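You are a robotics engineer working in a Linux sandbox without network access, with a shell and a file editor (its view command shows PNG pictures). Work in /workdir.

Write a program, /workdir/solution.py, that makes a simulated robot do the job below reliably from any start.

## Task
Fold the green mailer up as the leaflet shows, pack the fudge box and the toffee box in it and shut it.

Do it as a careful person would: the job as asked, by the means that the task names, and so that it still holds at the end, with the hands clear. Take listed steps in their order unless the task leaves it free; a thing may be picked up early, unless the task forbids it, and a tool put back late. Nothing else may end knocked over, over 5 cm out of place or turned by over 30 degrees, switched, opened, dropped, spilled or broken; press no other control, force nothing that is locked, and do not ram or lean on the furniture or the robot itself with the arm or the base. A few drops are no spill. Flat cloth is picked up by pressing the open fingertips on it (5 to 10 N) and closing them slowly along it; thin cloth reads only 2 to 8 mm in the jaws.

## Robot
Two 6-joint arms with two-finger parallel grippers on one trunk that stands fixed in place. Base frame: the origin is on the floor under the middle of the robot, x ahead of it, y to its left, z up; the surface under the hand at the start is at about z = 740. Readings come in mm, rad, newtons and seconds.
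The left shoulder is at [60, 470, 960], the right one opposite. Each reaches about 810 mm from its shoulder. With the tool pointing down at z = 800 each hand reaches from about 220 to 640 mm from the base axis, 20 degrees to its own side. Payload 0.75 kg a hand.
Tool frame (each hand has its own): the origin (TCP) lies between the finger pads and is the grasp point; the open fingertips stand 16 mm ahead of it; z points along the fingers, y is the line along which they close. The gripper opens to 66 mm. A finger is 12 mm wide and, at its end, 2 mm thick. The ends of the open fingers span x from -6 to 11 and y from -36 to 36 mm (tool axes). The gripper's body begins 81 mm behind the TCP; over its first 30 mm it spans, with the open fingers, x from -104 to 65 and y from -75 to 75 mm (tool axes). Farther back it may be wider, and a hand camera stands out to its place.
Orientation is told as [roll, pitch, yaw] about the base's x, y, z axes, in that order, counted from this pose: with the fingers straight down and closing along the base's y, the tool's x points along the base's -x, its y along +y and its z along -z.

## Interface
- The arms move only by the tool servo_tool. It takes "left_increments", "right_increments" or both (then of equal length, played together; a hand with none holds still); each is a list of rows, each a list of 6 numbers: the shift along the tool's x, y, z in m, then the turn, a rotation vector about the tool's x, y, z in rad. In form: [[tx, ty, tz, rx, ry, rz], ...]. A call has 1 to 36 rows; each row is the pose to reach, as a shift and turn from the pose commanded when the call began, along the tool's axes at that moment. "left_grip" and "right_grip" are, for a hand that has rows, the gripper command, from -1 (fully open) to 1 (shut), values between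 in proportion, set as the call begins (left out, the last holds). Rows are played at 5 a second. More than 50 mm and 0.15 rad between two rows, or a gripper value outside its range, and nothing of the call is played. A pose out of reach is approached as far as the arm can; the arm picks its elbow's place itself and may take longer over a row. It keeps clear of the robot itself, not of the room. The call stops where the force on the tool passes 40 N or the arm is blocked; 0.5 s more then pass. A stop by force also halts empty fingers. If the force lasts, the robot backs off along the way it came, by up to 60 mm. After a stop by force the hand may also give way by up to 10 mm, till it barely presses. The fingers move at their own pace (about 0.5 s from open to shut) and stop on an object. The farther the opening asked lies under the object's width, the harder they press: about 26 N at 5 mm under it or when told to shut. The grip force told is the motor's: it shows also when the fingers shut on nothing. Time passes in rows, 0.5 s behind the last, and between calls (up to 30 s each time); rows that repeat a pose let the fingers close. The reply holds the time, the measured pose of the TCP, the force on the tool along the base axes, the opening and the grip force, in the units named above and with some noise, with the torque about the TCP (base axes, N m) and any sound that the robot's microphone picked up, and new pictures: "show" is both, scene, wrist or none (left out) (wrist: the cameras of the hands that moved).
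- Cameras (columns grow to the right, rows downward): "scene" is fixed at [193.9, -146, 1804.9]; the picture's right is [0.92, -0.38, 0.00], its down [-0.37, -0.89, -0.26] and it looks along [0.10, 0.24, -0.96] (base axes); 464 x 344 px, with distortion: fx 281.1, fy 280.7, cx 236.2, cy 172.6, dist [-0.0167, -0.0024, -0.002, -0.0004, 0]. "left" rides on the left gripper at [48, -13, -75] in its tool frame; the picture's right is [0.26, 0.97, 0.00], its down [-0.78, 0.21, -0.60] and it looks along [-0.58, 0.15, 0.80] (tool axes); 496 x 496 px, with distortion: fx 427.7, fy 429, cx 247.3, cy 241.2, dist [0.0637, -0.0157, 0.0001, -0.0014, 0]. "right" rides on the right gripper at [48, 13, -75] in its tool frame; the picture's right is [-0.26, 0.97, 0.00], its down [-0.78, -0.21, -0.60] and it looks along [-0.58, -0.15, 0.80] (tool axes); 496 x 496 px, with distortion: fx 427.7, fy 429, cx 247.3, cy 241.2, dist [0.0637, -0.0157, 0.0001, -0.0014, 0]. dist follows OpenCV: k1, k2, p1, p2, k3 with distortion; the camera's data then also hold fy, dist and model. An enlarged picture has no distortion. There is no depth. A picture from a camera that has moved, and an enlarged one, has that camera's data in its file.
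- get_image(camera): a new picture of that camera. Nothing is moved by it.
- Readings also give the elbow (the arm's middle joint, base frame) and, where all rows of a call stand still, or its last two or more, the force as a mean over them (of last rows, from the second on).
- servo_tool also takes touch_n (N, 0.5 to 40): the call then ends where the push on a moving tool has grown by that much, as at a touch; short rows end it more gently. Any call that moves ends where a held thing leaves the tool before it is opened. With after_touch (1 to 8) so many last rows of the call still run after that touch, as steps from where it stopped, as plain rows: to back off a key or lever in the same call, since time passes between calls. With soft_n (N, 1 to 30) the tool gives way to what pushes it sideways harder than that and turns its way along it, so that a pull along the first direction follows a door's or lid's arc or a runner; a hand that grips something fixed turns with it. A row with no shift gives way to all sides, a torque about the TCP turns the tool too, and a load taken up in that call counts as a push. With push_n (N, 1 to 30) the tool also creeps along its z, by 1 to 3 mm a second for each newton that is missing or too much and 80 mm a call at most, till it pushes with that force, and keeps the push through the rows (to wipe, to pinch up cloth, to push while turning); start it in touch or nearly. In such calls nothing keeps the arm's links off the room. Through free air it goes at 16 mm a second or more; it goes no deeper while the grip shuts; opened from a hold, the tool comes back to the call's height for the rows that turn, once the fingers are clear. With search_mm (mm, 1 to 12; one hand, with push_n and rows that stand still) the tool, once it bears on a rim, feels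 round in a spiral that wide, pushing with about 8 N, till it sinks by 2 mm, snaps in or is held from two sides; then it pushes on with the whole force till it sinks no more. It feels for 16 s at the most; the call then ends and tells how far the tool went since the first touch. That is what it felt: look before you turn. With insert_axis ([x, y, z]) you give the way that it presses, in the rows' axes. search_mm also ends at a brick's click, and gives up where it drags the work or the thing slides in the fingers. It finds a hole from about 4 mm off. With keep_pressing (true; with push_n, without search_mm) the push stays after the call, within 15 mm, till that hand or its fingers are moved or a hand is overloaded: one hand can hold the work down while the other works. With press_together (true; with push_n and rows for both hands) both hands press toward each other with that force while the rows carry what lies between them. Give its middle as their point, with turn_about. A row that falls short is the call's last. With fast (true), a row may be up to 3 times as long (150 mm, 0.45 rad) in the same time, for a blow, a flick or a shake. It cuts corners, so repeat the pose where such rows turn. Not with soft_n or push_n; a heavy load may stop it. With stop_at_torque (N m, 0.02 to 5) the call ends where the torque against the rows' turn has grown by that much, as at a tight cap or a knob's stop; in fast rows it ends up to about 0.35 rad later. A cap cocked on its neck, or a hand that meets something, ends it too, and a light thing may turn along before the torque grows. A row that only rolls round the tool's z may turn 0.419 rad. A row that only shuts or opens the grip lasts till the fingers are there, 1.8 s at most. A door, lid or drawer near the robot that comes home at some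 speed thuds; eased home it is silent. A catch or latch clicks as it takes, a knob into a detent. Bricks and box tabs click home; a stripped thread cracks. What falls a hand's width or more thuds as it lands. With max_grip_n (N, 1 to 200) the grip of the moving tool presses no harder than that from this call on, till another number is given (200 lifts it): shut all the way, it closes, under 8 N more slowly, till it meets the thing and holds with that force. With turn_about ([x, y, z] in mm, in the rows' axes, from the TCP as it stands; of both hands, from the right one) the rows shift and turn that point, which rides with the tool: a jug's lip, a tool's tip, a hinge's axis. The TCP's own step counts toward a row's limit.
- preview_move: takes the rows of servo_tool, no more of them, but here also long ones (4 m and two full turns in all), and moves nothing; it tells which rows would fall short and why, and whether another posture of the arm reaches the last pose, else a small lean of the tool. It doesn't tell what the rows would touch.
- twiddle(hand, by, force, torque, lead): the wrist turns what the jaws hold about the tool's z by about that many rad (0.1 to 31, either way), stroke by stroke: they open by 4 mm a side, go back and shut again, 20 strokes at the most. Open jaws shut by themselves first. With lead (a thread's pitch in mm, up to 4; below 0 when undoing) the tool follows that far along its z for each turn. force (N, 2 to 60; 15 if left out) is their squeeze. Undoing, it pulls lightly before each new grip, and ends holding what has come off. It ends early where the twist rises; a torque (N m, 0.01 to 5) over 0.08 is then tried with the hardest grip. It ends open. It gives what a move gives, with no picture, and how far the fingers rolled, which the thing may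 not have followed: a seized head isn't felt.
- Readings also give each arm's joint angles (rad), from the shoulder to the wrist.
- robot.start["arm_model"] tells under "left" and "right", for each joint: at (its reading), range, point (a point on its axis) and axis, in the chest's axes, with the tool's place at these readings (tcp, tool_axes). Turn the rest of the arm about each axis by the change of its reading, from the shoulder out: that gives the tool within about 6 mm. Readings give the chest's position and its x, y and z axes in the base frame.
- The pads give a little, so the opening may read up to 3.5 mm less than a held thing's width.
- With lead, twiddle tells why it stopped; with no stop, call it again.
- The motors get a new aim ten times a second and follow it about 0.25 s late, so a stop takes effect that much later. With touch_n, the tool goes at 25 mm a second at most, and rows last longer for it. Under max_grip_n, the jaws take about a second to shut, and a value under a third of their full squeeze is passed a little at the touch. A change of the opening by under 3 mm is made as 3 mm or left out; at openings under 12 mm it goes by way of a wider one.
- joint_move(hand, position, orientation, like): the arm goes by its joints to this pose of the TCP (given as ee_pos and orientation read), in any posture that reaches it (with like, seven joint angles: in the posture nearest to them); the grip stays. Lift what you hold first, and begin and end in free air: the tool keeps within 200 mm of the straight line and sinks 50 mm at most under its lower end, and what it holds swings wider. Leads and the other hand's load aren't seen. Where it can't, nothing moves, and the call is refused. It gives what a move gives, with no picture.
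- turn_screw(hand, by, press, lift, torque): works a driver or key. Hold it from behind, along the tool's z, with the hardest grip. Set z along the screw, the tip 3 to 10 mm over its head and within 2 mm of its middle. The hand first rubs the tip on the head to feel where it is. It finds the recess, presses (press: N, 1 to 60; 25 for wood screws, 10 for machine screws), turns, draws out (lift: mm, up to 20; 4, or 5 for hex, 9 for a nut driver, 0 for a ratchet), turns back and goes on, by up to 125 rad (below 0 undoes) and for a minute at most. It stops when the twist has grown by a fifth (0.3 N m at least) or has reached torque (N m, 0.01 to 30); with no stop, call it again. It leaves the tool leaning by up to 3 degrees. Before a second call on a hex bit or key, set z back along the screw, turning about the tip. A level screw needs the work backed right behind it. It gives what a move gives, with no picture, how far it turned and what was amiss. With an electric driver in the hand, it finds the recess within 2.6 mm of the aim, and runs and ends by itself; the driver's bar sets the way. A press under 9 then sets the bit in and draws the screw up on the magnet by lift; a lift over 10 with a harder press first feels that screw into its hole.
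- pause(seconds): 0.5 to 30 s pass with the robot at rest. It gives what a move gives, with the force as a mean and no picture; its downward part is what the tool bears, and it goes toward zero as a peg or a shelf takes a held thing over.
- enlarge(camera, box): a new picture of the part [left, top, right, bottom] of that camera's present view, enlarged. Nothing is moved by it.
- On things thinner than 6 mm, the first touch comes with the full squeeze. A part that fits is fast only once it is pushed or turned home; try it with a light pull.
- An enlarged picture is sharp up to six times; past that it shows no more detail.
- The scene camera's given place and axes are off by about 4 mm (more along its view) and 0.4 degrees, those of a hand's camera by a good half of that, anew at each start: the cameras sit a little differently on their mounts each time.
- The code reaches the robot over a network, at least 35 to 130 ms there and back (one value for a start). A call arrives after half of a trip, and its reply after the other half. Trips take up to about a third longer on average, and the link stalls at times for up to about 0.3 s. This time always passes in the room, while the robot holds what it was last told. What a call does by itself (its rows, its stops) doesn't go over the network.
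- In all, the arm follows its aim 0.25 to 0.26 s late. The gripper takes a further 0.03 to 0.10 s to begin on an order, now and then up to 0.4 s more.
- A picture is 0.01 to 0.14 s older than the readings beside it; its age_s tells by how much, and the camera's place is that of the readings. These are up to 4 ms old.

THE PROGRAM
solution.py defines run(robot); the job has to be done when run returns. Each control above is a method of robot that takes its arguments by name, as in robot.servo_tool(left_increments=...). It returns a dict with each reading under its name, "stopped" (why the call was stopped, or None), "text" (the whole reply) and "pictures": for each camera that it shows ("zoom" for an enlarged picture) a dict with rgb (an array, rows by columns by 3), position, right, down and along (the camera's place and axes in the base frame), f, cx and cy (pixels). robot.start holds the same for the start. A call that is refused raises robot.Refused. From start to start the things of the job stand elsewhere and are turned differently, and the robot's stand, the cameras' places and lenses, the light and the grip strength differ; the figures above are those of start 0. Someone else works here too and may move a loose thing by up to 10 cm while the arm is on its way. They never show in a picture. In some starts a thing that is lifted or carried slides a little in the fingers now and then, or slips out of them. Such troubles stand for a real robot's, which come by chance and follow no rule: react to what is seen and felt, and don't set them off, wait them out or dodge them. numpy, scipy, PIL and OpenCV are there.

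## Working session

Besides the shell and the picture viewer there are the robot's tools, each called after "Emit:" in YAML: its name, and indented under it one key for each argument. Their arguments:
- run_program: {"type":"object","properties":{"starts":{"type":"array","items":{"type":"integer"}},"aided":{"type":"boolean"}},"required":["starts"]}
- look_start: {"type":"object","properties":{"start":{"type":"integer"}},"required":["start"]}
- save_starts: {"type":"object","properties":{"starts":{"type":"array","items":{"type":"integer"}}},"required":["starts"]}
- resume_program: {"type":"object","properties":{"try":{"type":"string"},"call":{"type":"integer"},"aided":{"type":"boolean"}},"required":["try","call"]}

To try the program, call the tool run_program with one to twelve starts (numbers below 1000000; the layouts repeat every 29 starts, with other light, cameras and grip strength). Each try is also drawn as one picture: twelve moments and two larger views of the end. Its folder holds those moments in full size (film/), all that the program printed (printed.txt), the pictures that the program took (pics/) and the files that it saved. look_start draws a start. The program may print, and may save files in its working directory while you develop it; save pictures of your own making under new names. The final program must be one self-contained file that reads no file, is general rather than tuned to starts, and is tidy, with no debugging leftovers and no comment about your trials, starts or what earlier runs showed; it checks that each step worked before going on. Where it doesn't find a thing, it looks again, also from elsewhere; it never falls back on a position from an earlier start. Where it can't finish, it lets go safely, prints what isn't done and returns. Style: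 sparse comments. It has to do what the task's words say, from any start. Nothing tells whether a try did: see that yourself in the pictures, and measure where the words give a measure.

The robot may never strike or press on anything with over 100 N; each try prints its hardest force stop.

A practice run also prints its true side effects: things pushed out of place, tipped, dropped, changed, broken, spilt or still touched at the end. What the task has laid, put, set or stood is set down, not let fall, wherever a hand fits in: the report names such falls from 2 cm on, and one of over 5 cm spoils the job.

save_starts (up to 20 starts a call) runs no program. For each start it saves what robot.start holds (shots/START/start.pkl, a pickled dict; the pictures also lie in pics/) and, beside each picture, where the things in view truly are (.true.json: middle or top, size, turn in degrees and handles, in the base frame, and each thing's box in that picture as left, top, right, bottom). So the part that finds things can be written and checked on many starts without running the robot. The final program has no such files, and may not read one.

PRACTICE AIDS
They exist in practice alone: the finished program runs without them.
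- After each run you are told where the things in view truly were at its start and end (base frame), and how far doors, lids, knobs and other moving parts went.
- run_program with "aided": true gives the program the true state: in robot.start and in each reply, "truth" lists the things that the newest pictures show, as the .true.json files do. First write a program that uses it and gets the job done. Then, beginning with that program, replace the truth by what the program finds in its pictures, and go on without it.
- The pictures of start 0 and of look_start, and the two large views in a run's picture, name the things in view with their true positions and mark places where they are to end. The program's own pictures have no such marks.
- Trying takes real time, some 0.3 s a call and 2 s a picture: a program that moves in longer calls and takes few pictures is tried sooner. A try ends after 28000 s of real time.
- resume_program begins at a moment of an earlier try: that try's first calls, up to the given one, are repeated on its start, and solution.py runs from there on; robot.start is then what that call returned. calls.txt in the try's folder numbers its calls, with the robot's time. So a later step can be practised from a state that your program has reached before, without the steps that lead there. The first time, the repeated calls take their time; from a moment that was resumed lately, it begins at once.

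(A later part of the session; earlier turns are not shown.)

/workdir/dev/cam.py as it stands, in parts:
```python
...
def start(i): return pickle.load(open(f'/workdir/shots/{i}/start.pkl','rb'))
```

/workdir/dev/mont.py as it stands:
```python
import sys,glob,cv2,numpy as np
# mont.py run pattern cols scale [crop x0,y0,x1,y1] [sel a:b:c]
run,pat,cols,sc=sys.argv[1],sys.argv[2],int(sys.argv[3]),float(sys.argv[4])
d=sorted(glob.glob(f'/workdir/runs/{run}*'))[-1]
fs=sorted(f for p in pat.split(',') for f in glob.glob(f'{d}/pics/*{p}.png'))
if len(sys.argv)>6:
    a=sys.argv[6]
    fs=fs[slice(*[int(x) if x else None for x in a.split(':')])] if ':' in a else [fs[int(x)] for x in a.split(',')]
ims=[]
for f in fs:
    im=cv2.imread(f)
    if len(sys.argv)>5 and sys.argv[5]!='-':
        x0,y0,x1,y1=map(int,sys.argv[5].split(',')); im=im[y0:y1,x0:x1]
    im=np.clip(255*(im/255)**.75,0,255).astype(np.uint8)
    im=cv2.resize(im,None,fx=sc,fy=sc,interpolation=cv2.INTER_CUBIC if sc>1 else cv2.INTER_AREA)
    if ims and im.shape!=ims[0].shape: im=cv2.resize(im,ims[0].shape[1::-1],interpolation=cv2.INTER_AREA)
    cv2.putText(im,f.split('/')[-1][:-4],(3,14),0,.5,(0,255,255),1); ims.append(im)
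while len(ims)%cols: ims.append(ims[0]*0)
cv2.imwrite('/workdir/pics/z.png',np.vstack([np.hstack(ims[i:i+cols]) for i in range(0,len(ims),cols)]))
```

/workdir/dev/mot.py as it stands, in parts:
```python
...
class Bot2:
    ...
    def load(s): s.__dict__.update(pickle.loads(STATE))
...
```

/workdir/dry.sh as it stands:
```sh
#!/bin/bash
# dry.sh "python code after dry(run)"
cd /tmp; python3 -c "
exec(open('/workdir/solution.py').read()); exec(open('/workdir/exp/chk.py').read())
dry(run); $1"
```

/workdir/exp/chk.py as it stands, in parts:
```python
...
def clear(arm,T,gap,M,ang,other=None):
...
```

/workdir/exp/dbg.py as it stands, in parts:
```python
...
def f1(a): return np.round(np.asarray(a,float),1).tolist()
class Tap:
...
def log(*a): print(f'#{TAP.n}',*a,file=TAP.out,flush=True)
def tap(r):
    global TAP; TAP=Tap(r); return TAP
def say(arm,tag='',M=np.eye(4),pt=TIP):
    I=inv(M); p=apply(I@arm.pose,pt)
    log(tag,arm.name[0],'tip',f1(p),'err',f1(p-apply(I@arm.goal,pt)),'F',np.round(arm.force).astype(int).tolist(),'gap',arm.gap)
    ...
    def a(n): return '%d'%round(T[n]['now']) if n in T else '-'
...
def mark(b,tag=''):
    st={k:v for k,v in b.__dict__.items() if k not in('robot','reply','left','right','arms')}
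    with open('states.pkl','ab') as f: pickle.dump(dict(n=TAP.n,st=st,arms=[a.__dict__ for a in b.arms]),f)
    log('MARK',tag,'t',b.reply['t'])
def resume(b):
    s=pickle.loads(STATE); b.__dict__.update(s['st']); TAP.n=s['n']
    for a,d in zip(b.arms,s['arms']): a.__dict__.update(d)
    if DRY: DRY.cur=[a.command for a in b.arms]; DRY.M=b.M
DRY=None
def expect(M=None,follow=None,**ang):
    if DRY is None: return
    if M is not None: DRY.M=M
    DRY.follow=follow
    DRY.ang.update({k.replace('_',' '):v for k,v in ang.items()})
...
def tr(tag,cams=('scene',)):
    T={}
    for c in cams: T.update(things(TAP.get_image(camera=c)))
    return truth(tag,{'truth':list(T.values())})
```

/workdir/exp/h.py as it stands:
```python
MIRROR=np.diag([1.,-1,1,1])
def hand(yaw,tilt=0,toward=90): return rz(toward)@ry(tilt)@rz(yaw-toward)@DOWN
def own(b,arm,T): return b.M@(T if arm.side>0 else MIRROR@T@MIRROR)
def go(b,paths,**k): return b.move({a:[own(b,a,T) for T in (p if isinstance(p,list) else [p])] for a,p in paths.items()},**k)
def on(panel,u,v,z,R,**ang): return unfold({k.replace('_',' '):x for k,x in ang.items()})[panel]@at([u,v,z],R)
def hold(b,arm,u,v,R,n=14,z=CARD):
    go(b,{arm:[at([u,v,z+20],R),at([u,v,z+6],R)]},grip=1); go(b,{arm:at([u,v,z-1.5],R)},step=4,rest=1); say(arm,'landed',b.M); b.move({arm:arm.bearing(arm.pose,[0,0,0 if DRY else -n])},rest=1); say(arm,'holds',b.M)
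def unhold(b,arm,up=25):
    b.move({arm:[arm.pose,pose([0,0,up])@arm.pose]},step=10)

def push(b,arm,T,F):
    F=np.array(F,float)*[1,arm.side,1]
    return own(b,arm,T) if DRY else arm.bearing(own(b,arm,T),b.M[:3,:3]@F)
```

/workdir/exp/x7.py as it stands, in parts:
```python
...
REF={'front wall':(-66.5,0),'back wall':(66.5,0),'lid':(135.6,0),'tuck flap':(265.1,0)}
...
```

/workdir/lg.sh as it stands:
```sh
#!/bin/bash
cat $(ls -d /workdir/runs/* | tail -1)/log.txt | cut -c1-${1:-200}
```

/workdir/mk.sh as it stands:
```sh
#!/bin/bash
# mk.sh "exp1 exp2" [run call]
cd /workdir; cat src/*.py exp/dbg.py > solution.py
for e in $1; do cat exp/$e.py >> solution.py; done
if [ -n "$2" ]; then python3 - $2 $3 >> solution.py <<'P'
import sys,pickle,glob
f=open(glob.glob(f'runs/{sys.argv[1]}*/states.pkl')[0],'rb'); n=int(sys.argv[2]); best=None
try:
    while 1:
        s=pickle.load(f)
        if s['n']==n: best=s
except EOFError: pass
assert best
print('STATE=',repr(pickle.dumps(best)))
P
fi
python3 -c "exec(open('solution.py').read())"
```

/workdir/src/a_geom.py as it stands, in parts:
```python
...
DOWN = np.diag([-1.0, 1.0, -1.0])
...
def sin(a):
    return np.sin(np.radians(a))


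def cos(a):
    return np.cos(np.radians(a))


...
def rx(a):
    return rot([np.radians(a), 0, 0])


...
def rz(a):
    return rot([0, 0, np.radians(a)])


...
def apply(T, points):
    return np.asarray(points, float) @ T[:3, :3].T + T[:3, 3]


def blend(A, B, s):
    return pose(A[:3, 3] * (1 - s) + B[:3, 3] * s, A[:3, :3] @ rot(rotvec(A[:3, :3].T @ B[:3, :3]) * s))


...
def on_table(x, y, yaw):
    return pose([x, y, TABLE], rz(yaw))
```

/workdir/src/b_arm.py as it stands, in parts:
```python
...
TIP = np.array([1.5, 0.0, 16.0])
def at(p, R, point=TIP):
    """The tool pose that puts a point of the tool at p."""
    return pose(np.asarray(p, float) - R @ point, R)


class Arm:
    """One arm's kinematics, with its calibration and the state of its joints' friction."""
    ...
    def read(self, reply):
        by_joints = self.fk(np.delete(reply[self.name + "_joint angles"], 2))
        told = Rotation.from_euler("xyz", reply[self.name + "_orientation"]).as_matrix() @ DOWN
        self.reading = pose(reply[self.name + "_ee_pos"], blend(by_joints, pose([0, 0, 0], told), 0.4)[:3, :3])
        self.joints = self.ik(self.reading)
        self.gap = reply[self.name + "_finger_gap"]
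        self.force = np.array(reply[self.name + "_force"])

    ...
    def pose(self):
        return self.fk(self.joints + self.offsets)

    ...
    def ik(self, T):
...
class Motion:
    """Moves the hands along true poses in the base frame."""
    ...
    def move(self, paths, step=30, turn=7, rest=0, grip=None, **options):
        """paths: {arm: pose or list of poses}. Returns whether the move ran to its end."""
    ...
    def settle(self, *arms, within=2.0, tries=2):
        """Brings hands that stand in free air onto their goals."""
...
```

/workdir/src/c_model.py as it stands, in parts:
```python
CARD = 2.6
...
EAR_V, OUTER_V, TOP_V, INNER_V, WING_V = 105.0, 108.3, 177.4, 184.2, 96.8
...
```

```bash
cd /workdir && python3 - <<'P'
import re
s=open('exp/x7.py').read()
ref=s[s.index("REF={"):s.index("def run")]
open('exp/h.py','a').write(ref+'''
def refind(b,tag='',cams=('scene',)):
    T=tr(tag,cams)
    if DRY: return T
    A={k:T[k]['now'] for k in T if 'now' in T[k]}
    P=[];Q=[]
    for n,x in T.items():
        if n in REF and 'pivot' in x and (n.endswith('outer wall') or n in('front wall','back wall') or abs(x['pivot'][2]-741)<1.5 and 'inner' not in n and 'top' not in n and 'ear' not in n): P.append(REF[n]); Q.append(x['pivot'][:2])
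    if len(P)<2: return T
    P,Q=np.array(P),np.array(Q); a,c=P-P.mean(0),Q-Q.mean(0)
    y=np.degrees(np.arctan2((a[:,0]*c[:,1]-a[:,1]*c[:,0]).sum(),(a*c).sum())); t=Q.mean(0)-rz(y)[:2,:2]@P.mean(0)
    b.M=on_table(*t,y); log('   M',f1(t),f1(y))
    return T
PAD=TIP+[0,33,0]
''')
P
cat > exp/x8.py <<'P'
def run(robot):
    b=Motion(tap(robot)); L,R=b.arms; resume(b)
    def Q(a,r,t=8,dz=0): return at([212,WING_V+r*cos(a),r*sin(a)+dz],hand(0,t),PAD)
    go(b,{L:at([212,190,50],DOWN)})
    hold(b,R,205,60,hand(-30,20,110),18)
    go(b,{L:[Q(0,72,8,20),Q(0,69,8,7)]},grip=-1)
    go(b,{L:[Q(0,66,8,-.5),Q(0,59.5,8,-.5)]},step=3); say(L,'',b.M,PAD)
    def A(a):
        f=8-a/15; return push(b,L,Q(a,60,8,-.5),[0,-f*cos(a),-f*sin(a)])
    b.move({L:A(0)},step=4)
    b.move({L:[A(a) for a in (3,7,12,18,24,30,36,42)]},step=6); say(L,'arc',b.M,PAD); tr('arc',('scene','left'))
    b.move({L:[A(a) for a in (48,54,60)]},step=6); say(L,'arc',b.M,PAD); tr('arc',('scene','left'))
    go(b,{L:[Q(55,75,8,10),Q(30,130,20,5)]},step=15); refind(b,'free',('scene','left'))
    mark(b,'wing')
    unhold(b,R); hold(b,R,-10,30,hand(-90,15,90))
    def W(bb,e,r=30,phi=0): return on('left wing',212,WING_V+r,1.3,rz(-phi)@rx(-90)@DOWN,back=bb,left_wing=e)
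    expect(left_wing=25)
    go(b,{L:W(1,35,70)},grip=-0.2); b.settle(L)
    go(b,{L:W(1,35)}); say(L,'',b.M); tr('astride',('scene','left'))
    go(b,{L:W(1,35)},grip=1,rest=4); say(L,'',b.M); tr('gripped',('scene','left'))
    for bb in (10,20,40,60):
        e=np.interp(bb,[0,40],[35,0]); expect(back=bb,left_wing=e)
        go(b,{L:W(bb,e)},step=12); say(L,'',b.M); tr(f'b={bb}')
    mark(b,'b60')
P
./mk.sh "h x8" 019 7 && ./dry.sh
```

```text
3 r.finger~table:-2 r.finger~lid:0
4 r.finger~table:-2 r.finger~lid:0
6 l.finger~table:-0 l.finger~Lwing:0
7 l.finger~table:-0 l.finger~Lwing:0
8 l.finger~table:3 l.finger~Lwing:1
17 r.finger~table:-2 r.finger~lid:0
19 r.finger~table:-1 r.finger~base:0
20 r.finger~table:-1 r.finger~base:0
25 l.finger~Lwing:1
28 l.rail~table:11 l.finger~Lwing:0
30 l.rail~table:11 l.finger~Lwing:0
32 l.finger~Lwing:0
34 l.finger~Lwing:0
time 30.299999999999994 calls 35
```

Emit:
resume_program:
  try: "019_start16"
  call: 7
  aided: true

```text
start 16: the program ran to its end; ended at 54 s after 37 calls; force stops 0; side effects: xmas box is still touched; picture: runs/024_start16/film.png
truly, at the start (base frame, mm): green mailer middle [292.0, -4.0, 741.0], turned -86.0 degrees; fudge box middle [381.0, 320.0, 751.0], turned -11.0 degrees; green mailer inside top [296.0, -3.0, 743.0], turned -86.0 degrees; toffee box middle [325.0, -384.0, 750.0], turned -127.0 degrees; green mailer left outer wall middle [283.0, 139.0, 741.0], turned to 0.0 degrees (shut 90.0, open 0.0); green mailer left back ear middle [383.0, 137.0, 741.0], turned to 0.0 degrees (shut 90.0, open 0.0); green mailer left wall top middle [280.0, 177.0, 741.0], turned to 0.0 degrees (shut 90.0, open 0.0); green mailer left inner wall middle [278.0, 214.0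, 741.0], turned to 0.0 degrees (shut 90.0, open 0.0); green mailer left front ear middle [184.0, 125.0, 741.0], turned to -0.0 degrees (shut 90.0, open 0.0); green mailer back wall middle [392.0, 3.0, 741.0], turned to -0.0 degrees (shut 90.0, open 0.0); green mailer left lid wing middle [485.0, 131.0, 741.0], turned to 0.0 degrees (shut 90.0, open 0.0); green mailer right wall top middle [303.0, -184.0, 741.0], turned to 0.0 degrees (shut 90.0, open 0.0); green mailer right outer wall middle [300.0, -146.0, 741.0], turned to 0.0 degrees (shut 90.0, open 0.0); green mailer right inner wall middle [305.0, -221.0, 741.0], turned to 0.0 degrees (shut 90.0, open 0.0); green mailer right back ear middle [399.0, -132.0, 741.0], turned to 0.0 degrees (shut 90.0, open 0.0); green mailer right front ear middle [200.0, -145.0, 741.0], turned to -0.0 degrees (shut 90.0, open 0.0)
truly, at the end (base frame, mm): green mailer middle [293.0, -3.0, 741.0], turned -87.0 degrees; fudge box middle [381.0, 320.0, 751.0], turned -11.0 degrees; green mailer inside top [297.0, -3.0, 743.0], turned -87.0 degrees; toffee box middle [325.0, -384.0, 750.0], turned -127.0 degrees; green mailer front wall middle [192.0, -8.0, 742.0], turned to 0.0 degrees (shut 90.0, open 0.0); green mailer right outer wall middle [301.0, -146.0, 742.0], turned to 0.0 degrees (shut 90.0, open 0.0); green mailer back wall middle [394.0, 3.0, 741.0], turned to 0.0 degrees (shut 90.0, open 0.0); green mailer left back ear middle [385.0, 137.0, 742.0], turned to 0.0 degrees (shut 90.0, open 0.0); green mailer right front ear middle [201.0, -143.0, 742.0], turned to 0.0 degrees (shut 90.0, open 0.0); green mailer left lid wing middle [488.0, 131.0, 745.0], turned to 7.4 degrees (shut 90.0, open 0.0); green mailer right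 wall top middle [303.0, -183.0, 742.0], turned to -0.0 degrees (shut 90.0, open 0.0); green mailer right back ear middle [400.0, -132.0, 742.0], turned to 0.0 degrees (shut 90.0, open 0.0); green mailer right inner wall middle [305.0, -221.0, 742.0], turned to -0.0 degrees (shut 90.0, open 0.0); green mailer left outer wall middle [285.0, 140.0, 742.0], turned to 0.0 degrees (shut 90.0, open 0.0); green mailer left wall top middle [283.0, 178.0, 742.0], turned to -0.0 degrees (shut 90.0, open 0.0); green mailer left front ear middle [186.0, 127.0, 742.0], turned to 0.0 degrees (shut 90.0, open 0.0)
truly, parts that move: green mailer left outer wall turns from 90 (shut) to 0 (open) degrees: 0 at the start, 0 to 0 on the way, 0 at the end; green mailer left back ear turns from 90 (shut) to 0 (open) degrees: 0 at the start, 0 to 0 on the way, 0 at the end; green mailer left wall top turns from 90 (shut) to 0 (open) degrees: 0 at the start, 0 to 0 on the way, -0 at the end; green mailer left inner wall turns from 90 (shut) to 0 (open) degrees: 0 at the start, 0 to 0 on the way, -0 at the end; green mailer left front ear turns from 90 (shut) to 0 (open) degrees: -0 at the start, -0 to -0 on the way, 0 at the end; green mailer back wall turns from 90 (shut) to 0 (open) degrees: -0 at the start, -0 to -0 on the way, 0 at the end; green mailer left lid wing turns from 90 (shut) to 0 (open) degrees: 0 at the start, 0 to 8.6 on the way, 7.4 at the end; green mailer right wall top turns from 90 (shut) to 0 (open) degrees: 0 at the start, 0 to 0 on the way, -0 at the end
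```

```bash
cd /workdir && ./lg.sh 150
```

```text
#10 landed r tip [205.4, -59.1, 4.1] err [0.4, 0.9, 3.0] F [-2, -3, 7] gap 0.0
#11 holds r tip [205.3, -59.4, 3.9] err [14.7, 11.2, 31.6] F [9, 9, 20] gap 0.0
#13  l tip [212.6, 157.4, -0.5] err [0.6, 1.1, 0.0] F [-14, 11, 4] gap 66.0
#15 arc l tip [205.4, 136.0, 36.7] err [-1.5, -0.2, 0.3] F [-7, 6, 1] gap 65.8
#17 arc ([292.0, -4.0, 742.0], 3.0, 0) F - B 0 lid 0 tk 0 |L fe - be 0 w 0,0,0 wg 9 |R fe - be 0 w 0,0,- wg 0
#18 arc l tip [207.2, 124.5, 46.6] err [-1.2, -0.5, -0.7] F [-10, 8, 0] gap 65.8
#20 arc ([292.0, -4.0, 742.0], 3.0, 0) F - B 0 lid 0 tk 0 |L fe - be 0 w 0,0,0 wg 9 |R fe - be 0 w 0,0,- wg 0
#23 free ([292.0, -4.0, 742.0], 3.0, 0) F - B 0 lid 0 tk 0 |L fe - be 0 w 0,0,0 wg 9 |R fe - be 0 w 0,0,- wg 0
#23    M [291.9, -3.9] 3.2
#23 MARK wing t 35.6
#26 landed r tip [-8.2, -29.9, 3.5] err [1.8, 0.1, 2.4] F [-2, -4, 6] gap 0.0
#27 holds r tip [-8.8, -31.8, 3.3] err [6.3, 8.5, 15.7] F [6, 13, 15] gap 0.0
#31  l tip [213.0, 120.4, 21.2] err [1.3, -1.0, 0.2] F [-8, 5, 7] gap 39.8
#33 astride ([293.0, -2.0, 741.0], 3.0, 0) F 0 B 0 lid 0 tk 0 |L fe 0 be 0 w 0,-,- wg 0 |R fe 0 be 0 w 0,0,0 wg -
#34  l tip [211.2, 119.6, 19.4] err [-0.5, -1.8, -1.6] F [8, -4, -7] gap 0.0
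#36 gripped ([293.0, -3.0, 741.0], 3.0, 0) F 0 B 0 lid 0 tk 0 |L fe 0 be 0 w 0,-,- wg 7 |R fe 0 be 0 w 0,0,0 wg -
#37  l tip [206.6, 121.0, 38.1] err [-0.9, -2.7, -1.5] F [8, -4, -6] gap 0.0
#38 b=10 ([293.0, -3.0, 741.0], 3.0, 0) F 0 B 0 lid 0 tk 0 |L fe 0 be 0 w 0,-,- wg 7 |R fe 0 be 0 w 0,0,0 wg -
#39  l tip [200.1, 123.2, 57.7] err [-0.1, -2.2, -1.9] F [2, -2, 2] gap 0.0
#40 b=20 ([293.0, -3.0, 741.0], 3.0, 0) F 0 B 0 lid 0 tk 0 |L fe 0 be 0 w 0,-,- wg 7 |R fe 0 be 0 w 0,0,0 wg -
#41  l tip [176.4, 124.4, 92.6] err [-1.6, -2.4, -2.2] F [-7, 2, 5] gap 0.0
#42 b=40 ([293.0, -3.0, 741.0], 3.0, 0) F 0 B 0 lid 0 tk - |L fe 0 be 0 w 0,0,- wg 7 |R fe 0 be 0 w 0,0,0 wg -
#43  l tip [140.8, 125.9, 126.4] err [1.5, -0.9, -0.9] F [6, -2, -7] gap 0.0
#44 b=60 ([293.0, -3.0, 741.0], 3.0, 0) F 0 B 0 lid 0 tk - |L fe 0 be 0 w 0,0,- wg 7 |R fe 0 be 0 w 0,0,0 wg -
#44 MARK b60 t 54.0
```

```bash
cd /workdir && python3 dev/mont.py 024 left 3 0.8 - 6:11; ls runs/024*/pics | tr '\n' ' '; cat runs/023_start16/log.txt | cut -c1-170 | tail -11
```

```text
023_scene.json 023_scene.png 024_left.json 024_left.png 026_scene.json 026_scene.png 027_left.json 027_left.png 029_scene.json 029_scene.png 030_left.json 030_left.png 041_scene.json 041_scene.png 042_left.json 042_left.png 044_scene.json 044_scene.png 045_left.json 045_left.png 047_scene.json 047_scene.png 049_scene.json 049_scene.png 051_scene.json 051_scene.png 053_scene.json 053_scene.png #31 C [212.8, 157.6, 0.6] [215.5, 156.6, 1.2] wing 0.6 tip [203.8, 137.1, 18.6] F [0.0, 1.0, -5.0]
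#38 D [213.1, 157.8, 0.6] [216.1, 156.4, 0.5] wing 5.6 tip [216.3, 156.1, 5.9] F [-1.0, 9.0, -6.0]
#45 A [213.1, 158.4, -0.5] [214.9, 157.3, 0.5] wing 11.6 tip [215.1, 156.3, 11.8] F [2.0, 9.0, -6.0]
#52 B [212.4, 158.2, -0.3] [213.7, 157.6, -0.4] wing 6.2 tip [214.5, 157.2, 6.1] F [-6.0, 10.0, -5.0]
#59 C [211.4, 157.7, 0.7] [213.4, 157.2, 1.6] wing 12.3 tip [213.9, 155.7, 13.4] F [2.0, 13.0, -5.0]
#66 D [212.7, 157.5, 0.7] [216.9, 157.4, 0.7] wing 8.4 tip [218.2, 156.3, 9.4] F [4.0, 8.0, -5.0]
#73 A [212.2, 158.3, -0.1] [214.6, 157.2, 2.2] wing 11.6 tip [214.9, 156.0, 11.8] F [-0.0, 9.0, -6.0]
#80 B [214.3, 158.3, -0.5] [214.7, 157.7, -0.4] wing 8.0 tip [216.8, 156.7, 8.0] F [3.0, 5.0, -5.0]
#87 C [211.9, 157.5, 0.6] [214.3, 156.9, 0.9] wing 0.1 tip [204.6, 138.2, 17.3] F [-2.0, 1.0, -4.0]
#94 D [212.2, 157.7, 0.8] [215.6, 156.8, 0.8] wing 0.6 tip [211.4, 142.3, 14.3] F [-1.0, 0.0, -4.0]
#96 moved [8.5, 11.1] -5.8Traceback (most recent call last):
  File "/workdir/dev/mont.py", line 19, in <module>
    cv2.imwrite('/workdir/pics/z.png',np.vstack([np.hstack(ims[i:i+cols]) for i in range(0,len(ims),cols)]))
                                      ~~~~~~~~~^^^^^^^^^^^^^^^^^^^^^^^^^^^^^^^^^^^^^^^^^^^^^^^^^^^^^^^^^^^^
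    return _nx.concatenate(arrs, 0, dtype=dtype, casting=casting)
           ~~~~~~~~~~~~~~~^^^^^^^^^^^^^^^^^^^^^^^^^^^^^^^^^^^^^^^
ValueError: need at least one array to concatenate
```

View /workdir/pics/z.png

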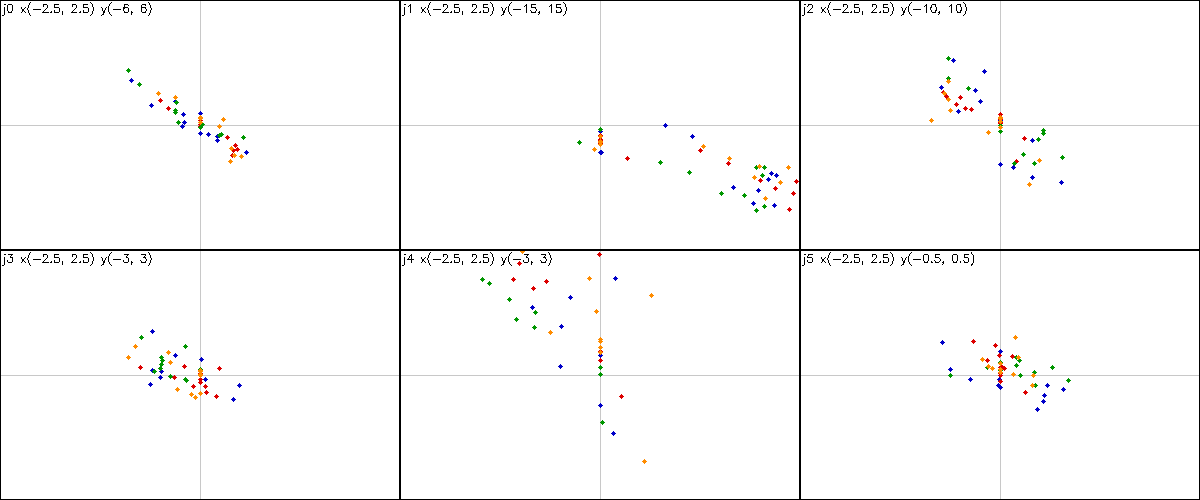

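```bash
cd /workdir && python3 dev/mont.py 024 left 3 0.8 - 0:5
```

```text
(no output)
```

View /workdir/pics/z.png

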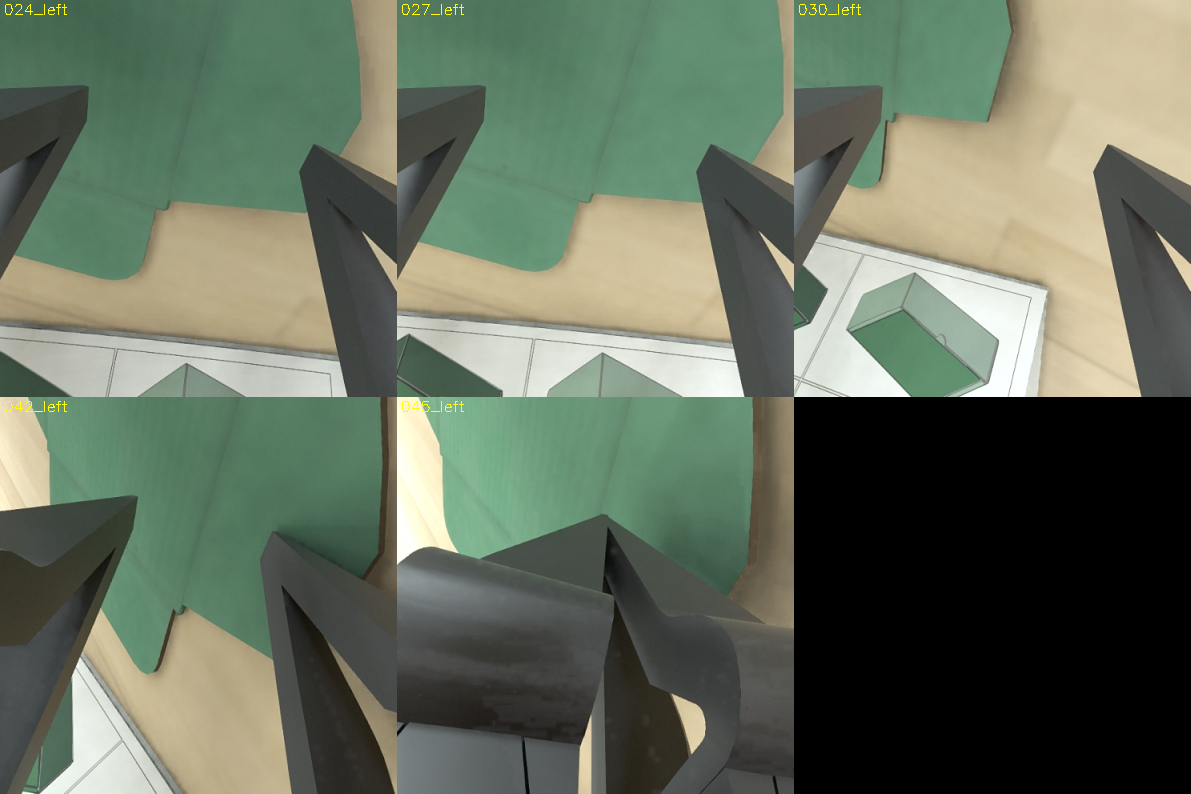

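```bash
cd /workdir && cat >> exp/h.py <<'P'
def lift(b,arm,C,r,upto,force=8,R=hand(0,8),point=PAD,start=0,out=(20,5)):
    def Q(a,dr=0,dz=0): return C@at([0,(r+dr)*cos(a),max(0,(r+dr)*sin(a)-start)+dz-.5],R,point)
    def A(a):
        f=force*(1-a/150); return push(b,arm,Q(a),C[:3,:3]@[0,-f*cos(a),-f*sin(a)])
    go(b,{arm:[Q(0,12,20),Q(0,9,7)]},grip=-1)
    go(b,{arm:[Q(0,6),Q(0,-.5)]},step=3)
    if not start: b.move({arm:A(0)},step=4)
    b.move({arm:[A(a) for a in (3,7,12,18,24,31,38,46,54,62,70,80) if a<=upto and r*sin(a)>start]},step=6); say(arm,'arc',b.M,point); tr('arc',('scene',arm.name))
    go(b,{arm:[pose(C[:3,:3]@[0,12,0])@Q(upto),Q(0,out[0],r*sin(upto)*.7+out[1])]},step=15)
P
cat > exp/x8.py <<'P'
def run(robot):
    b=Motion(tap(robot)); L,R=b.arms; resume(b)
    go(b,{L:at([212,190,50],DOWN)})
    hold(b,R,205,60,hand(-30,20,110),18)
    C=pose([212,WING_V,0])
    lift(b,L,C,60,24); refind(b,'free',('scene','left'))
    lift(b,L,C,60,70,force=4,start=8); refind(b,'free',('scene','left'))
    mark(b,'wing')
    unhold(b,R); hold(b,R,-10,30,hand(-90,15,90))
    def W(bb,e,r=30,phi=0): return on('left wing',212,WING_V+r,1.3,rz(-phi)@rx(-90)@DOWN,back=bb,left_wing=e)
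    expect(left_wing=30)
    go(b,{L:W(1,35,70)},grip=-0.2); b.settle(L)
    go(b,{L:W(1,35)}); say(L,'',b.M); tr('astride',('scene','left'))
    go(b,{L:W(1,35)},grip=1,rest=4); say(L,'',b.M); tr('gripped',('scene','left'))
    for bb in (10,20,40,60,80,100):
        e=np.interp(bb,[0,40],[35,0]); expect(back=bb,left_wing=e)
        go(b,{L:W(bb,e)},step=12); say(L,'',b.M); tr(f'b={bb}'); mark(b)
P
./mk.sh "h x8" 019 7 && ./dry.sh | tail -4
```

```text
39 l.finger~Lwing:0
41 l.finger~Lwing:0
43 l LIMIT q5 l.finger~Lwing:0
time 37.599999999999994 calls 44
```

Emit:
resume_program:
  try: "019_start16"
  call: 7
  aided: true

```text
start 16: the program ran to its end; ended at 63 s after 46 calls; force stops 0; side effects: xmas box is still touched; xmas box left dust is still touched; xmas box lid is still touched; picture: runs/025_start16/film.png
truly, at the start (base frame, mm): green mailer middle [292.0, -4.0, 741.0], turned -86.0 degrees; fudge box middle [381.0, 320.0, 751.0], turned -11.0 degrees; green mailer inside top [296.0, -3.0, 743.0], turned -86.0 degrees; toffee box middle [325.0, -384.0, 750.0], turned -127.0 degrees; green mailer left outer wall middle [283.0, 139.0, 741.0], turned to 0.0 degrees (shut 90.0, open 0.0); green mailer left back ear middle [383.0, 137.0, 741.0], turned to 0.0 degrees (shut 90.0, open 0.0); green mailer left wall top middle [280.0, 177.0, 741.0], turned to 0.0 degrees (shut 90.0, open 0.0); green mailer left inner wall middle [278.0, 214.0, 741.0], turned to 0.0 degrees (shut 90.0, open 0.0); green mailer left front ear middle [184.0, 125.0, 741.0], turned to -0.0 degrees (shut 90.0, open 0.0); green mailer back wall middle [392.0, 3.0, 741.0], turned to -0.0 degrees (shut 90.0, open 0.0); green mailer left lid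 wing middle [485.0, 131.0, 741.0], turned to 0.0 degrees (shut 90.0, open 0.0); green mailer right wall top middle [303.0, -184.0, 741.0], turned to 0.0 degrees (shut 90.0, open 0.0); green mailer right outer wall middle [300.0, -146.0, 741.0], turned to 0.0 degrees (shut 90.0, open 0.0); green mailer right inner wall middle [305.0, -221.0, 741.0], turned to 0.0 degrees (shut 90.0, open 0.0); green mailer right back ear middle [399.0, -132.0, 741.0], turned to 0.0 degrees (shut 90.0, open 0.0); green mailer right front ear middle [200.0, -145.0, 741.0], turned to -0.0 degrees (shut 90.0, open 0.0)
truly, at the end (base frame, mm): green mailer middle [287.0, -1.0, 741.0], turned -84.0 degrees; fudge box middle [381.0, 320.0, 751.0], turned -11.0 degrees; green mailer inside top [291.0, -1.0, 743.0], turned -84.0 degrees; toffee box middle [325.0, -384.0, 750.0], turned -127.0 degrees; green mailer left lid wing middle [340.0, 128.0, 876.0], turned to -0.2 degrees (shut 90.0, open 0.0); green mailer back wall middle [356.0, 6.0, 776.0], turned to 85.9 degrees (shut 90.0, open 0.0); green mailer front wall middle [187.0, -11.0, 742.0], turned to 0.0 degrees (shut 90.0, open 0.0); green mailer right outer wall middle [302.0, -143.0, 742.0], turned to 0.0 degrees (shut 90.0, open 0.0); green mailer left back ear middle [342.0, 140.0, 775.0], turned to 0.0 degrees (shut 90.0, open 0.0); green mailer right back ear middle [370.0, -128.0, 775.0], turned to 0.0 degrees (shut 90.0, open 0.0); green mailer right front ear middle [202.0, -146.0, 742.0], turned to 0.0 degrees (shut 90.0, open 0.0); green mailer lid middle [352.0, 5.0, 875.0], turned to 9.8 degrees (shut 90.0, open 0.0); green mailer right wall top middle [306.0, -181.0, 742.0], turned to -0.0 degrees (shut 90.0,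 open 0.0); green mailer left outer wall middle [273.0, 141.0, 742.0], turned to 0.0 degrees (shut 90.0, open 0.0); green mailer right lid wing middle [364.0, -117.0, 876.0], turned to 0.1 degrees (shut 90.0, open 0.0); green mailer tuck flap middle [343.0, 5.0, 970.0], turned to 0.0 degrees (shut 90.0, open 0.0)
truly, parts that move: green mailer left outer wall turns from 90 (shut) to 0 (open) degrees: 0 at the start, 0 to 0 on the way, 0 at the end; green mailer left back ear turns from 90 (shut) to 0 (open) degrees: 0 at the start, 0 to 0 on the way, 0 at the end; green mailer left wall top turns from 90 (shut) to 0 (open) degrees: 0 at the start, 0 to 0 on the way, -0 at the end; green mailer left inner wall turns from 90 (shut) to 0 (open) degrees: 0 at the start, 0 to 0 on the way, -0 at the end; green mailer left front ear turns from 90 (shut) to 0 (open) degrees: -0 at the start, -0 to -0 on the way, 0 at the end; green mailer back wall turns from 90 (shut) to 0 (open) degrees: -0 at the start, -0 to 85.9 on the way, 85.9 at the end; green mailer left lid wing turns from 90 (shut) to 0 (open) degrees: 0 at the start, -0.2 to 67.8 on the way, -0.2 at the end; green mailer right wall top turns from 90 (shut) to 0 (open) degrees: 0 at the start, 0 to 0 on the way, -0 at the end
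```

```bash
cd /workdir && ./lg.sh 150
```

```text
#10 landed r tip [205.4, -59.2, 4.2] err [0.4, 0.8, 3.1] F [-2, -3, 7] gap 0.0
#11 holds r tip [205.4, -59.6, 3.9] err [14.8, 11.3, 31.5] F [11, 10, 19] gap 0.0
#15 arc l tip [213.6, 151.9, 22.7] err [7.8, 10.0, -0.2] F [2, 7, -4] gap 66.0
#17 arc ([292.0, -4.0, 742.0], 3.0, 0) F - B 0 lid 0 tk 0 |L fe - be 0 w 0,0,0 wg 23 |R fe - be 0 w 0,0,- wg 0
#20 free ([292.0, -4.0, 742.0], 3.0, 0) F - B 0 lid 0 tk 0 |L fe - be 0 w 0,0,0 wg 5 |R fe - be 0 w 0,0,- wg 0
#20    M [291.9, -3.9] 3.2
#23 arc l tip [212.0, 120.3, 43.7] err [1.7, 3.3, -1.4] F [-13, 12, 2] gap 66.0
#25 arc ([292.0, -4.0, 742.0], 3.0, 0) F - B 0 lid 0 tk 0 |L fe - be 0 w 0,0,- wg 68 |R fe - be 0 w 0,0,0 wg 0
#28 free ([292.0, -4.0, 742.0], 3.0, 0) F - B 0 lid 0 tk 0 |L fe - be 0 w 0,0,0 wg 32 |R fe - be 0 w 0,0,- wg 0
#28    M [291.9, -3.9] 3.2
#28 MARK wing t 41.4
#31 landed r tip [-8.2, -30.9, 3.3] err [1.8, -0.9, 2.2] F [0, -3, 9] gap 0.0
#32 holds r tip [-8.1, -31.0, 3.2] err [6.9, 10.2, 15.7] F [1, 2, 18] gap 0.0
#36  l tip [210.7, 119.1, 18.7] err [-1.0, -2.3, -2.4] F [-8, 4, 4] gap 39.9
#38 astride ([292.0, -3.0, 741.0], 3.0, 0) F 0 B 0 lid 0 tk 0 |L fe 0 be 0 w 0,-,- wg 32 |R fe 0 be 0 w 0,0,0 wg -
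#39  l tip [210.8, 119.6, 18.7] err [-0.9, -1.8, -2.4] F [10, -5, -2] gap 1.8
#41 gripped ([292.0, -3.0, 741.0], 3.0, 0) F 0 B 1 lid 0 tk 0 |L fe 0 be 0 w 0,-,- wg 35 |R fe 0 be 0 w 0,0,0 wg -
#42  l tip [206.8, 121.7, 36.9] err [-0.6, -2.0, -2.7] F [9, -5, -9] gap 1.8
#43 b=10 ([292.0, -3.0, 741.0], 3.0, 0) F 0 B 9 lid 1 tk 0 |L fe 0 be 0 w 0,-,- wg 27 |R fe 0 be 0 w 0,0,0 wg -
#43 MARK  t 55.8
#44  l tip [198.7, 124.5, 57.0] err [-1.5, -0.9, -2.6] F [4, -2, 0] gap 1.9
#45 b=20 ([292.0, -3.0, 741.0], 3.0, 0) F 0 B 18 lid 3 tk 0 |L fe 0 be 0 w 0,-,- wg 19 |R fe 0 be 0 w 0,0,0 wg -
#45 MARK  t 56.9
#46  l tip [177.4, 127.0, 91.2] err [-0.6, 0.2, -3.6] F [-6, 2, 3] gap 1.9
#47 b=40 ([291.0, -2.0, 741.0], 4.0, 0) F 0 B 36 lid 5 tk 0 |L fe 0 be 0 w 0,-,- wg 1 |R fe 0 be 0 w 0,0,0 wg -
#47 MARK  t 58.3
#48  l tip [140.6, 127.1, 122.9] err [1.4, 0.3, -4.4] F [7, -1, -12] gap 1.9
#49 b=60 ([291.0, -2.0, 741.0], 4.0, 0) F 0 B 56 lid 5 tk 0 |L fe - be 0 w 0,0,- wg 1 |R fe 0 be 0 w 0,0,0 wg -
#49 MARK  t 59.9
#50  l tip [94.7, 126.6, 140.8] err [3.0, -0.2, -3.8] F [8, -2, -11] gap 1.9
#51 b=80 ([291.0, -2.0, 741.0], 4.0, 0) F 0 B 76 lid 4 tk 0 |L fe - be 0 w 0,0,- wg 0 |R fe 0 be 0 w 0,0,- wg 0
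#51 MARK  t 61.6
#52 >> left hand out of reach, approached as far as the arm can: row 5 (row 5: joint 6 at its end (1 is at the shoulder); short by 7.0 mm and 0.052 ra
#52  l tip [56.0, 129.5, 143.3] err [14.8, 2.7, -1.3] F [10, -1, -11] gap 1.9
#53 b=100 ([287.0, -1.0, 741.0], 6.0, 0) F 0 B 86 lid 10 tk 0 |L fe - be 0 w 0,0,- wg 0 |R fe 0 be 0 w 0,0,- wg 0
#53 MARK  t 63.2
```

View /workdir/runs/025_start16/film.png

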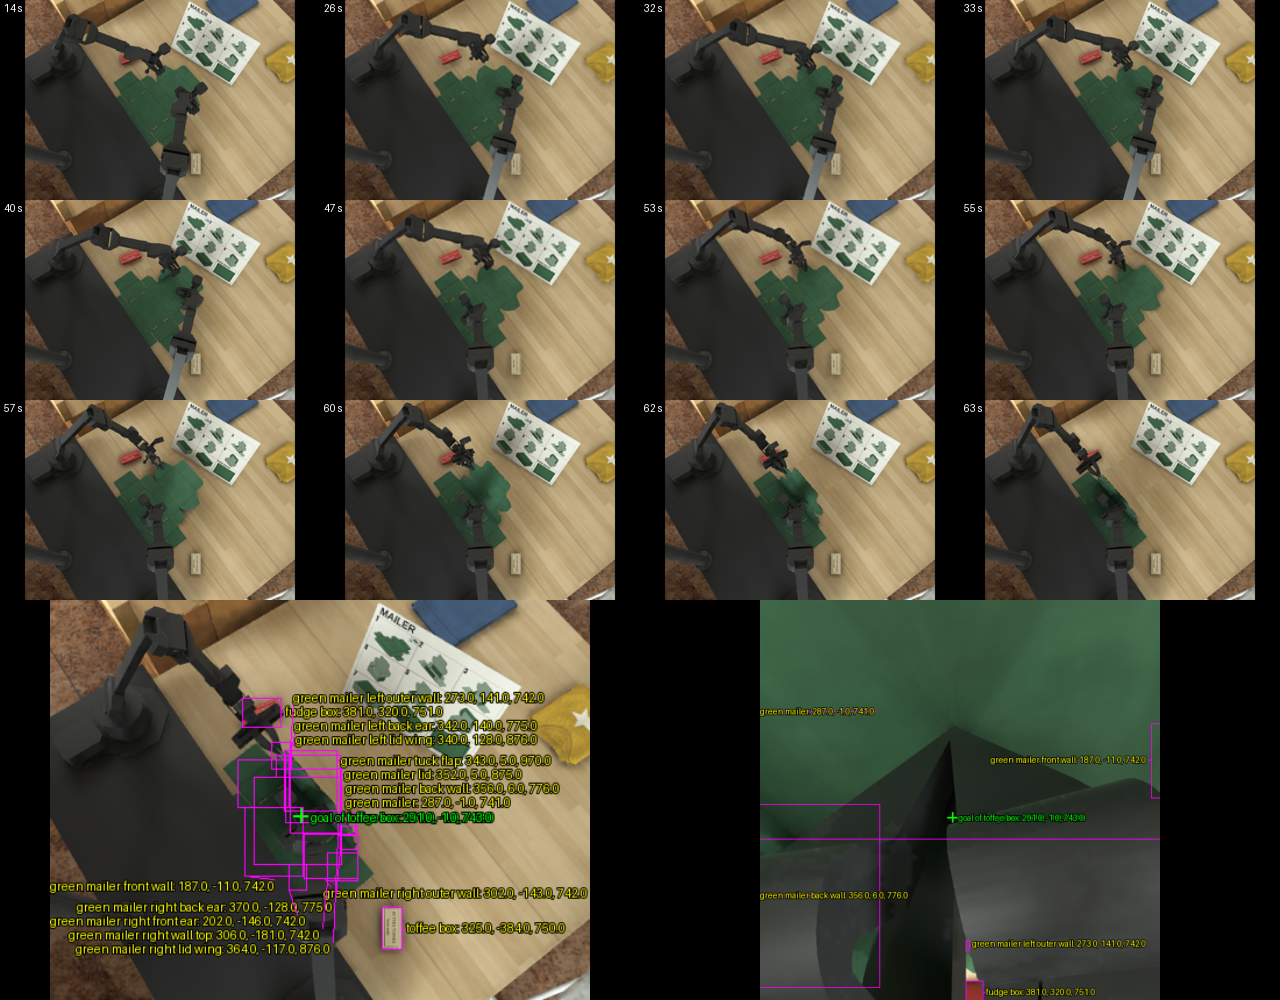

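```bash
cd /workdir
cat > exp/opt.py <<'P'
import glob,pickle
for f in sorted(glob.glob('/workdir/src/[abc]_*.py'))+['/workdir/exp/dbg.py','/workdir/exp/h.py','/workdir/exp/chk.py']: exec(open(f).read())
from scipy.spatial import cKDTree
import functools
hand_points=functools.lru_cache(None)(hand_points)
_st=pickle.load(open('/workdir/shots/11/start.pkl','rb')); L,R=Arm('left',_st),Arm('right',_st)
LIM=np.array([(-3,3),(-1.85,1.25),(0.3,3.05),(-3.1,3.1),(.2,2.2),(-3.1,3.1)])
def world(arm,M,T): return M@(T if arm.side>0 else MIRROR@T@MIRROR)
def A(**k): return {n.replace('_',' '):v for n,v in k.items()}
def score(arm,M,T,ang,gap=0,touch=(),other=None,soft=()):
    W=world(arm,M,T); q=arm.ik(W); d=clear(arm,W,gap,M,ang,other)
    d={k:v+(10 if k[1] in soft else 0) for k,v in d.items() if not(k[0]=='finger' and k[1] in touch)}
    m=np.minimum(q-LIM[:,0],LIM[:,1]-q)*100; d['joint',f'q{m.argmin()}']=m.min()
    k=min(d,key=d.get); return d[k],k,q
def tree(arm,M,T,gap=0): return cKDTree(apply(world(arm,M,T),np.vstack(list(hand_points(arm.side,gap).values()))))
def show(arm,M,T,ang,tag='',**k):
    s,key,q=score(arm,M,T,ang,**k); print(tag,round(s),key,np.round(np.degrees(q)).astype(int).tolist())
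def search(f,lo,hi,n=150,keep=3,seed=0,polish=60):
    rng=np.random.default_rng(seed); lo,hi=np.array(lo,float),np.array(hi,float)
    X=rng.uniform(lo,hi,(n,len(lo))); S=np.array([f(x)[0] for x in X]); out=[]
    for i in np.argsort(-S)[:keep]:
        x,s=X[i],S[i]
        for j in range(polish):
            y=np.clip(x+rng.normal(size=len(x))*(hi-lo)*.08*(1-j/polish*.8),lo,hi); t=f(y)[0]
            if t>s: x,s=y,t
        print(np.round(x).astype(int).tolist(),round(s,1),f(x)[1]); out.append(x)
    return out
def worst(it): return min(it,key=lambda r:r[0])[:2]
P
cat > /tmp/a.py <<'P'
exec(open('/workdir/exp/opt.py').read())
def W(bb,e,phi,flip,u=218,r=32): return on('left wing',u,WING_V+r,1.3,rz(-phi)@rx(-90)@rz(flip)@DOWN,back=bb,left_wing=e)
for phi,flip,e0 in ((25,0,45),(25,180,45),(35,180,50)):
    print(phi,flip)
    for bb,e,x0 in ((1,e0,290),(30,e0*.5,290),(60,0,290),(60,0,410),(90,0,410),(120,0,410),(150,0,410),(160,0,410)):
        show(L,on_table(x0,0,0),W(bb,e,phi,flip),A(back=bb,left_wing=e),f'{bb} {x0}',gap=3,touch=('left wing',))
P
python3 /tmp/a.py
```

```text
25 0
1 290 7 ('joint', 'q1') [22, 68, 44, 49, 84, -2]
30 290 28 ('finger', 'lid') [19, 46, 82, 68, 67, -54]
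60 290 28 ('finger', 'lid') [19, 37, 97, 78, 71, -99]
60 410 26 ('joint', 'q1') [15, 57, 57, 71, 80, -79]
90 410 28 ('finger', 'lid') [19, 33, 97, 82, 60, -124]
120 410 0 ('joint', 'q5') [26, 24, 125, 114, 52, 178]
150 410 22 ('rail', 'table') [35, 37, 138, 147, 74, 120]
160 410 -11 ('rail', 'table') [38, 46, 138, 152, 85, 106]
25 180
1 290 1 ('joint', 'q5') [22, 67, 46, 49, 83, 177]
30 290 28 ('finger', 'lid') [19, 46, 83, 68, 67, 126]
60 290 28 ('finger', 'lid') [19, 37, 98, 78, 71, 81]
60 410 26 ('joint', 'q1') [15, 57, 58, 71, 80, 100]
90 410 28 ('finger', 'lid') [19, 33, 98, 82, 60, 56]
120 410 28 ('finger', 'lid') [26, 24, 125, 114, 52, -3]
150 410 20 ('rail', 'table') [35, 38, 138, 146, 74, -60]
160 410 -12 ('rail', 'table') [37, 47, 137, 151, 85, -74]
35 180
1 290 -21 ('joint', 'q1') [23, 84, 11, 47, 105, -166]
30 290 27 ('finger', 'lid') [21, 49, 72, 57, 74, 138]
60 290 28 ('finger', 'lid') [21, 37, 91, 67, 71, 91]
60 410 21 ('joint', 'q1') [16, 59, 46, 61, 85, 110]
90 410 28 ('finger', 'lid') [21, 30, 95, 69, 55, 68]
120 410 28 ('finger', 'lid') [30, 19, 126, 115, 38, 1]
150 410 25 ('joint', 'q3') [42, 34, 141, 163, 68, -63]
160 410 -6 ('rail', 'table') [46, 44, 140, 169, 83, -74]
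```

```bash
cd /workdir && cat > /tmp/a.py <<'P'
exec(open('/workdir/exp/opt.py').read())
def f(x):
    T=at([x[0],x[1],3],hand(*x[2:]))
    return worst(score(R,on_table(x0,0,0),T,A(back=bb),touch=('base','table','front','right outer','right front ear')) for bb,x0 in ((0,290),(70,290),(122,410)))
search(f,[-60,40,-180,0,60],[0,102,180,42,200],n=200)
print('front: holder with back at 85')
def f(x):
    T=at([x[0],x[1],3],hand(*x[2:]))
    return worst(score(R,on_table(410,0,0),T,A(back=85,front=a),touch=('base','table','right outer')) for a in (90,125,150,165))
search(f,[10,30,-180,0,0],[50,90,180,42,200],n=200)
P
time python3 /tmp/a.py
```

```text
[-22, 57, -165, 1, 174] 0.0 ('rail', 'lid')
[-49, 94, 15, 13, 119] 0.0 ('cam', 'plate')
[-37, 102, 173, 29, 151] 0.0 ('rail', 'plate')
front: holder with back at 85
[29, 66, 180, 15, 151] 5.1 ('cam', 'right wing')
[34, 76, -180, 18, 164] 6.8 ('cam', 'right wing')
[33, 90, 180, 19, 157] 7.0 ('finger', 'front')
real	0m11.489s
user	0m11.593s
sys	0m0.088s
```

```bash
cd /workdir && cat > /tmp/a.py <<'P'
exec(open('/workdir/exp/opt.py').read())
def f(x):
    T=at([x[0],x[1],3],hand(*x[2:]))
    return worst(score(R,on_table(x0,0,0),T,A(back=bb),touch=('base','table','front','right outer','right front ear')) for bb,x0 in ((100,410),(125,410)))
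search(f,[-55,40,-180,0,60],[0,100,180,45,200],n=300,keep=4)
print('x0=290')
def f(x):
    T=at([-52,90,3],hand(*x))
    return worst(score(R,on_table(x0,0,0),T,A(back=bb),touch=('base','table','front','right outer','right front ear')) for bb,x0 in ((0,290),(65,290)))
search(f,[-180,0,0],[180,45,200],n=200,keep=4)
P
time python3 /tmp/a.py
```

```text
[-54, 70, 98, 40, 188] 25.9 ('rail', 'lid')
[-54, 85, -65, 40, 178] 25.7 ('rail', 'right wing')
[-55, 75, 93, 39, 183] 27.3 ('rail', 'table')
[-27, 94, -158, 34, 159] 15.1 ('cam', 'right wing')
x0=290
[-173, 24, 0] 48.0 ('big', 'plate')
[-180, 24, 0] 48.1 ('big', 'plate')
[-172, 24, 0] 48.0 ('cam', 'base')
[-156, 25, 0] 48.8 ('big', 'plate')
real	0m9.127s
user	0m9.185s
sys	0m0.132s
```

```bash
cd /workdir && cat > exp/x9.py <<'P'
def run(robot):
    b=Motion(tap(robot)); L,R=b.arms; resume(b)
    spot=[-50,75,CARD]; R1,R2=hand(-70,15,20),hand(-70,36,178)
    unhold(b,R); hold(b,R,*spot[:2],R1,12)
    def W(bb,r=30):
        e=np.interp(bb,[0,50],[40,0])
        return on('left wing',215,WING_V+r,1.3,rz(-18)@rx(-90)@rz(180)@DOWN,back=bb,left_wing=e)
    expect(left_wing=32)
    go(b,{L:[at([212,200,90],hand(90,20)),at([212,200,90],hand(170,30))]},grip=-0.2)
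    go(b,{L:pose([0,0,0])@W(1)@pose([0,0,-45])}); b.settle(L)
    go(b,{L:W(1)}); say(L,'',b.M)
    go(b,{L:W(1)},grip=1,rest=4); say(L,'',b.M); tr('gripped',('scene','left'))
    expect(back=65,left_wing=0)
    go(b,{L:[W(x) for x in range(5,70,6)]},step=20); say(L,'',b.M); refind(b,'b65')
    M0,M1=b.M,on_table(410,0,0); pl,pr=[],[]
    for s in np.linspace(0,1,9)[1:]:
        b.M=blend(M0,M1,s); pl.append(own(b,L,W(65))); pr.append(push(b,R,blend(at(spot,R1),at(spot,R2),s),[5*(s<1),0,-10]))
    expect(M=M1)
    b.move({L:pl,R:pr},step=20); say(L,'',b.M); say(R,'',b.M); refind(b,'dragged'); mark(b)
    for bb in (95,122):
        expect(back=bb)
        go(b,{L:[W(x) for x in np.linspace(bb-24,bb,4)]},step=20); say(L,'',b.M); tr(f'b={bb}')
    b.move({R:[R.pose,R.pose@pose([0,0,-15])]}); go(b,{R:[at([-90,130,40],R2),at([-90,230,60],hand(-60,20,150))]}); refind(b,'free'); mark(b)
    for bb in (137,152):
        expect(back=bb)
        go(b,{L:[W(x) for x in np.linspace(bb-10,bb,2)]},step=20); say(L,'',b.M); tr(f'b={bb}')
    TAP.pause(seconds=15); tr('held')
    expect(back=85)
    go(b,{L:[W(x) for x in np.linspace(145,85,8)]},step=20); say(L,'',b.M); tr(f'b=85')
    go(b,{L:W(85)},grip=-.3,rest=2); go(b,{L:W(85)@pose([0,0,-50])}); refind(b,'released'); mark(b)
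P
./mk.sh "h x9" 025 28 && ./dry.sh
```

```text
1 r.finger~table:-22 r.finger~lid:0 r.finger~Rwing:0
3 r.finger~table:1 r.finger~base:0
4 r.finger~table:1 r.finger~base:0
8 l.finger~Lwing:0
11 l.finger~Lwing:0
13 l.finger~Lwing:0 r.finger~table:0 r.finger~base:0 r.finger~front:0
15 l.finger~Lwing:0
17 l.finger~Lwing:0
19 r.finger~table:2 r.finger~base:0
20 r.rail~plate:5
22 l.finger~Lwing:0
24 l.rail~table:8 l.finger~Lwing:0
28 l.finger~Lwing:0
time 36.1 calls 32
```

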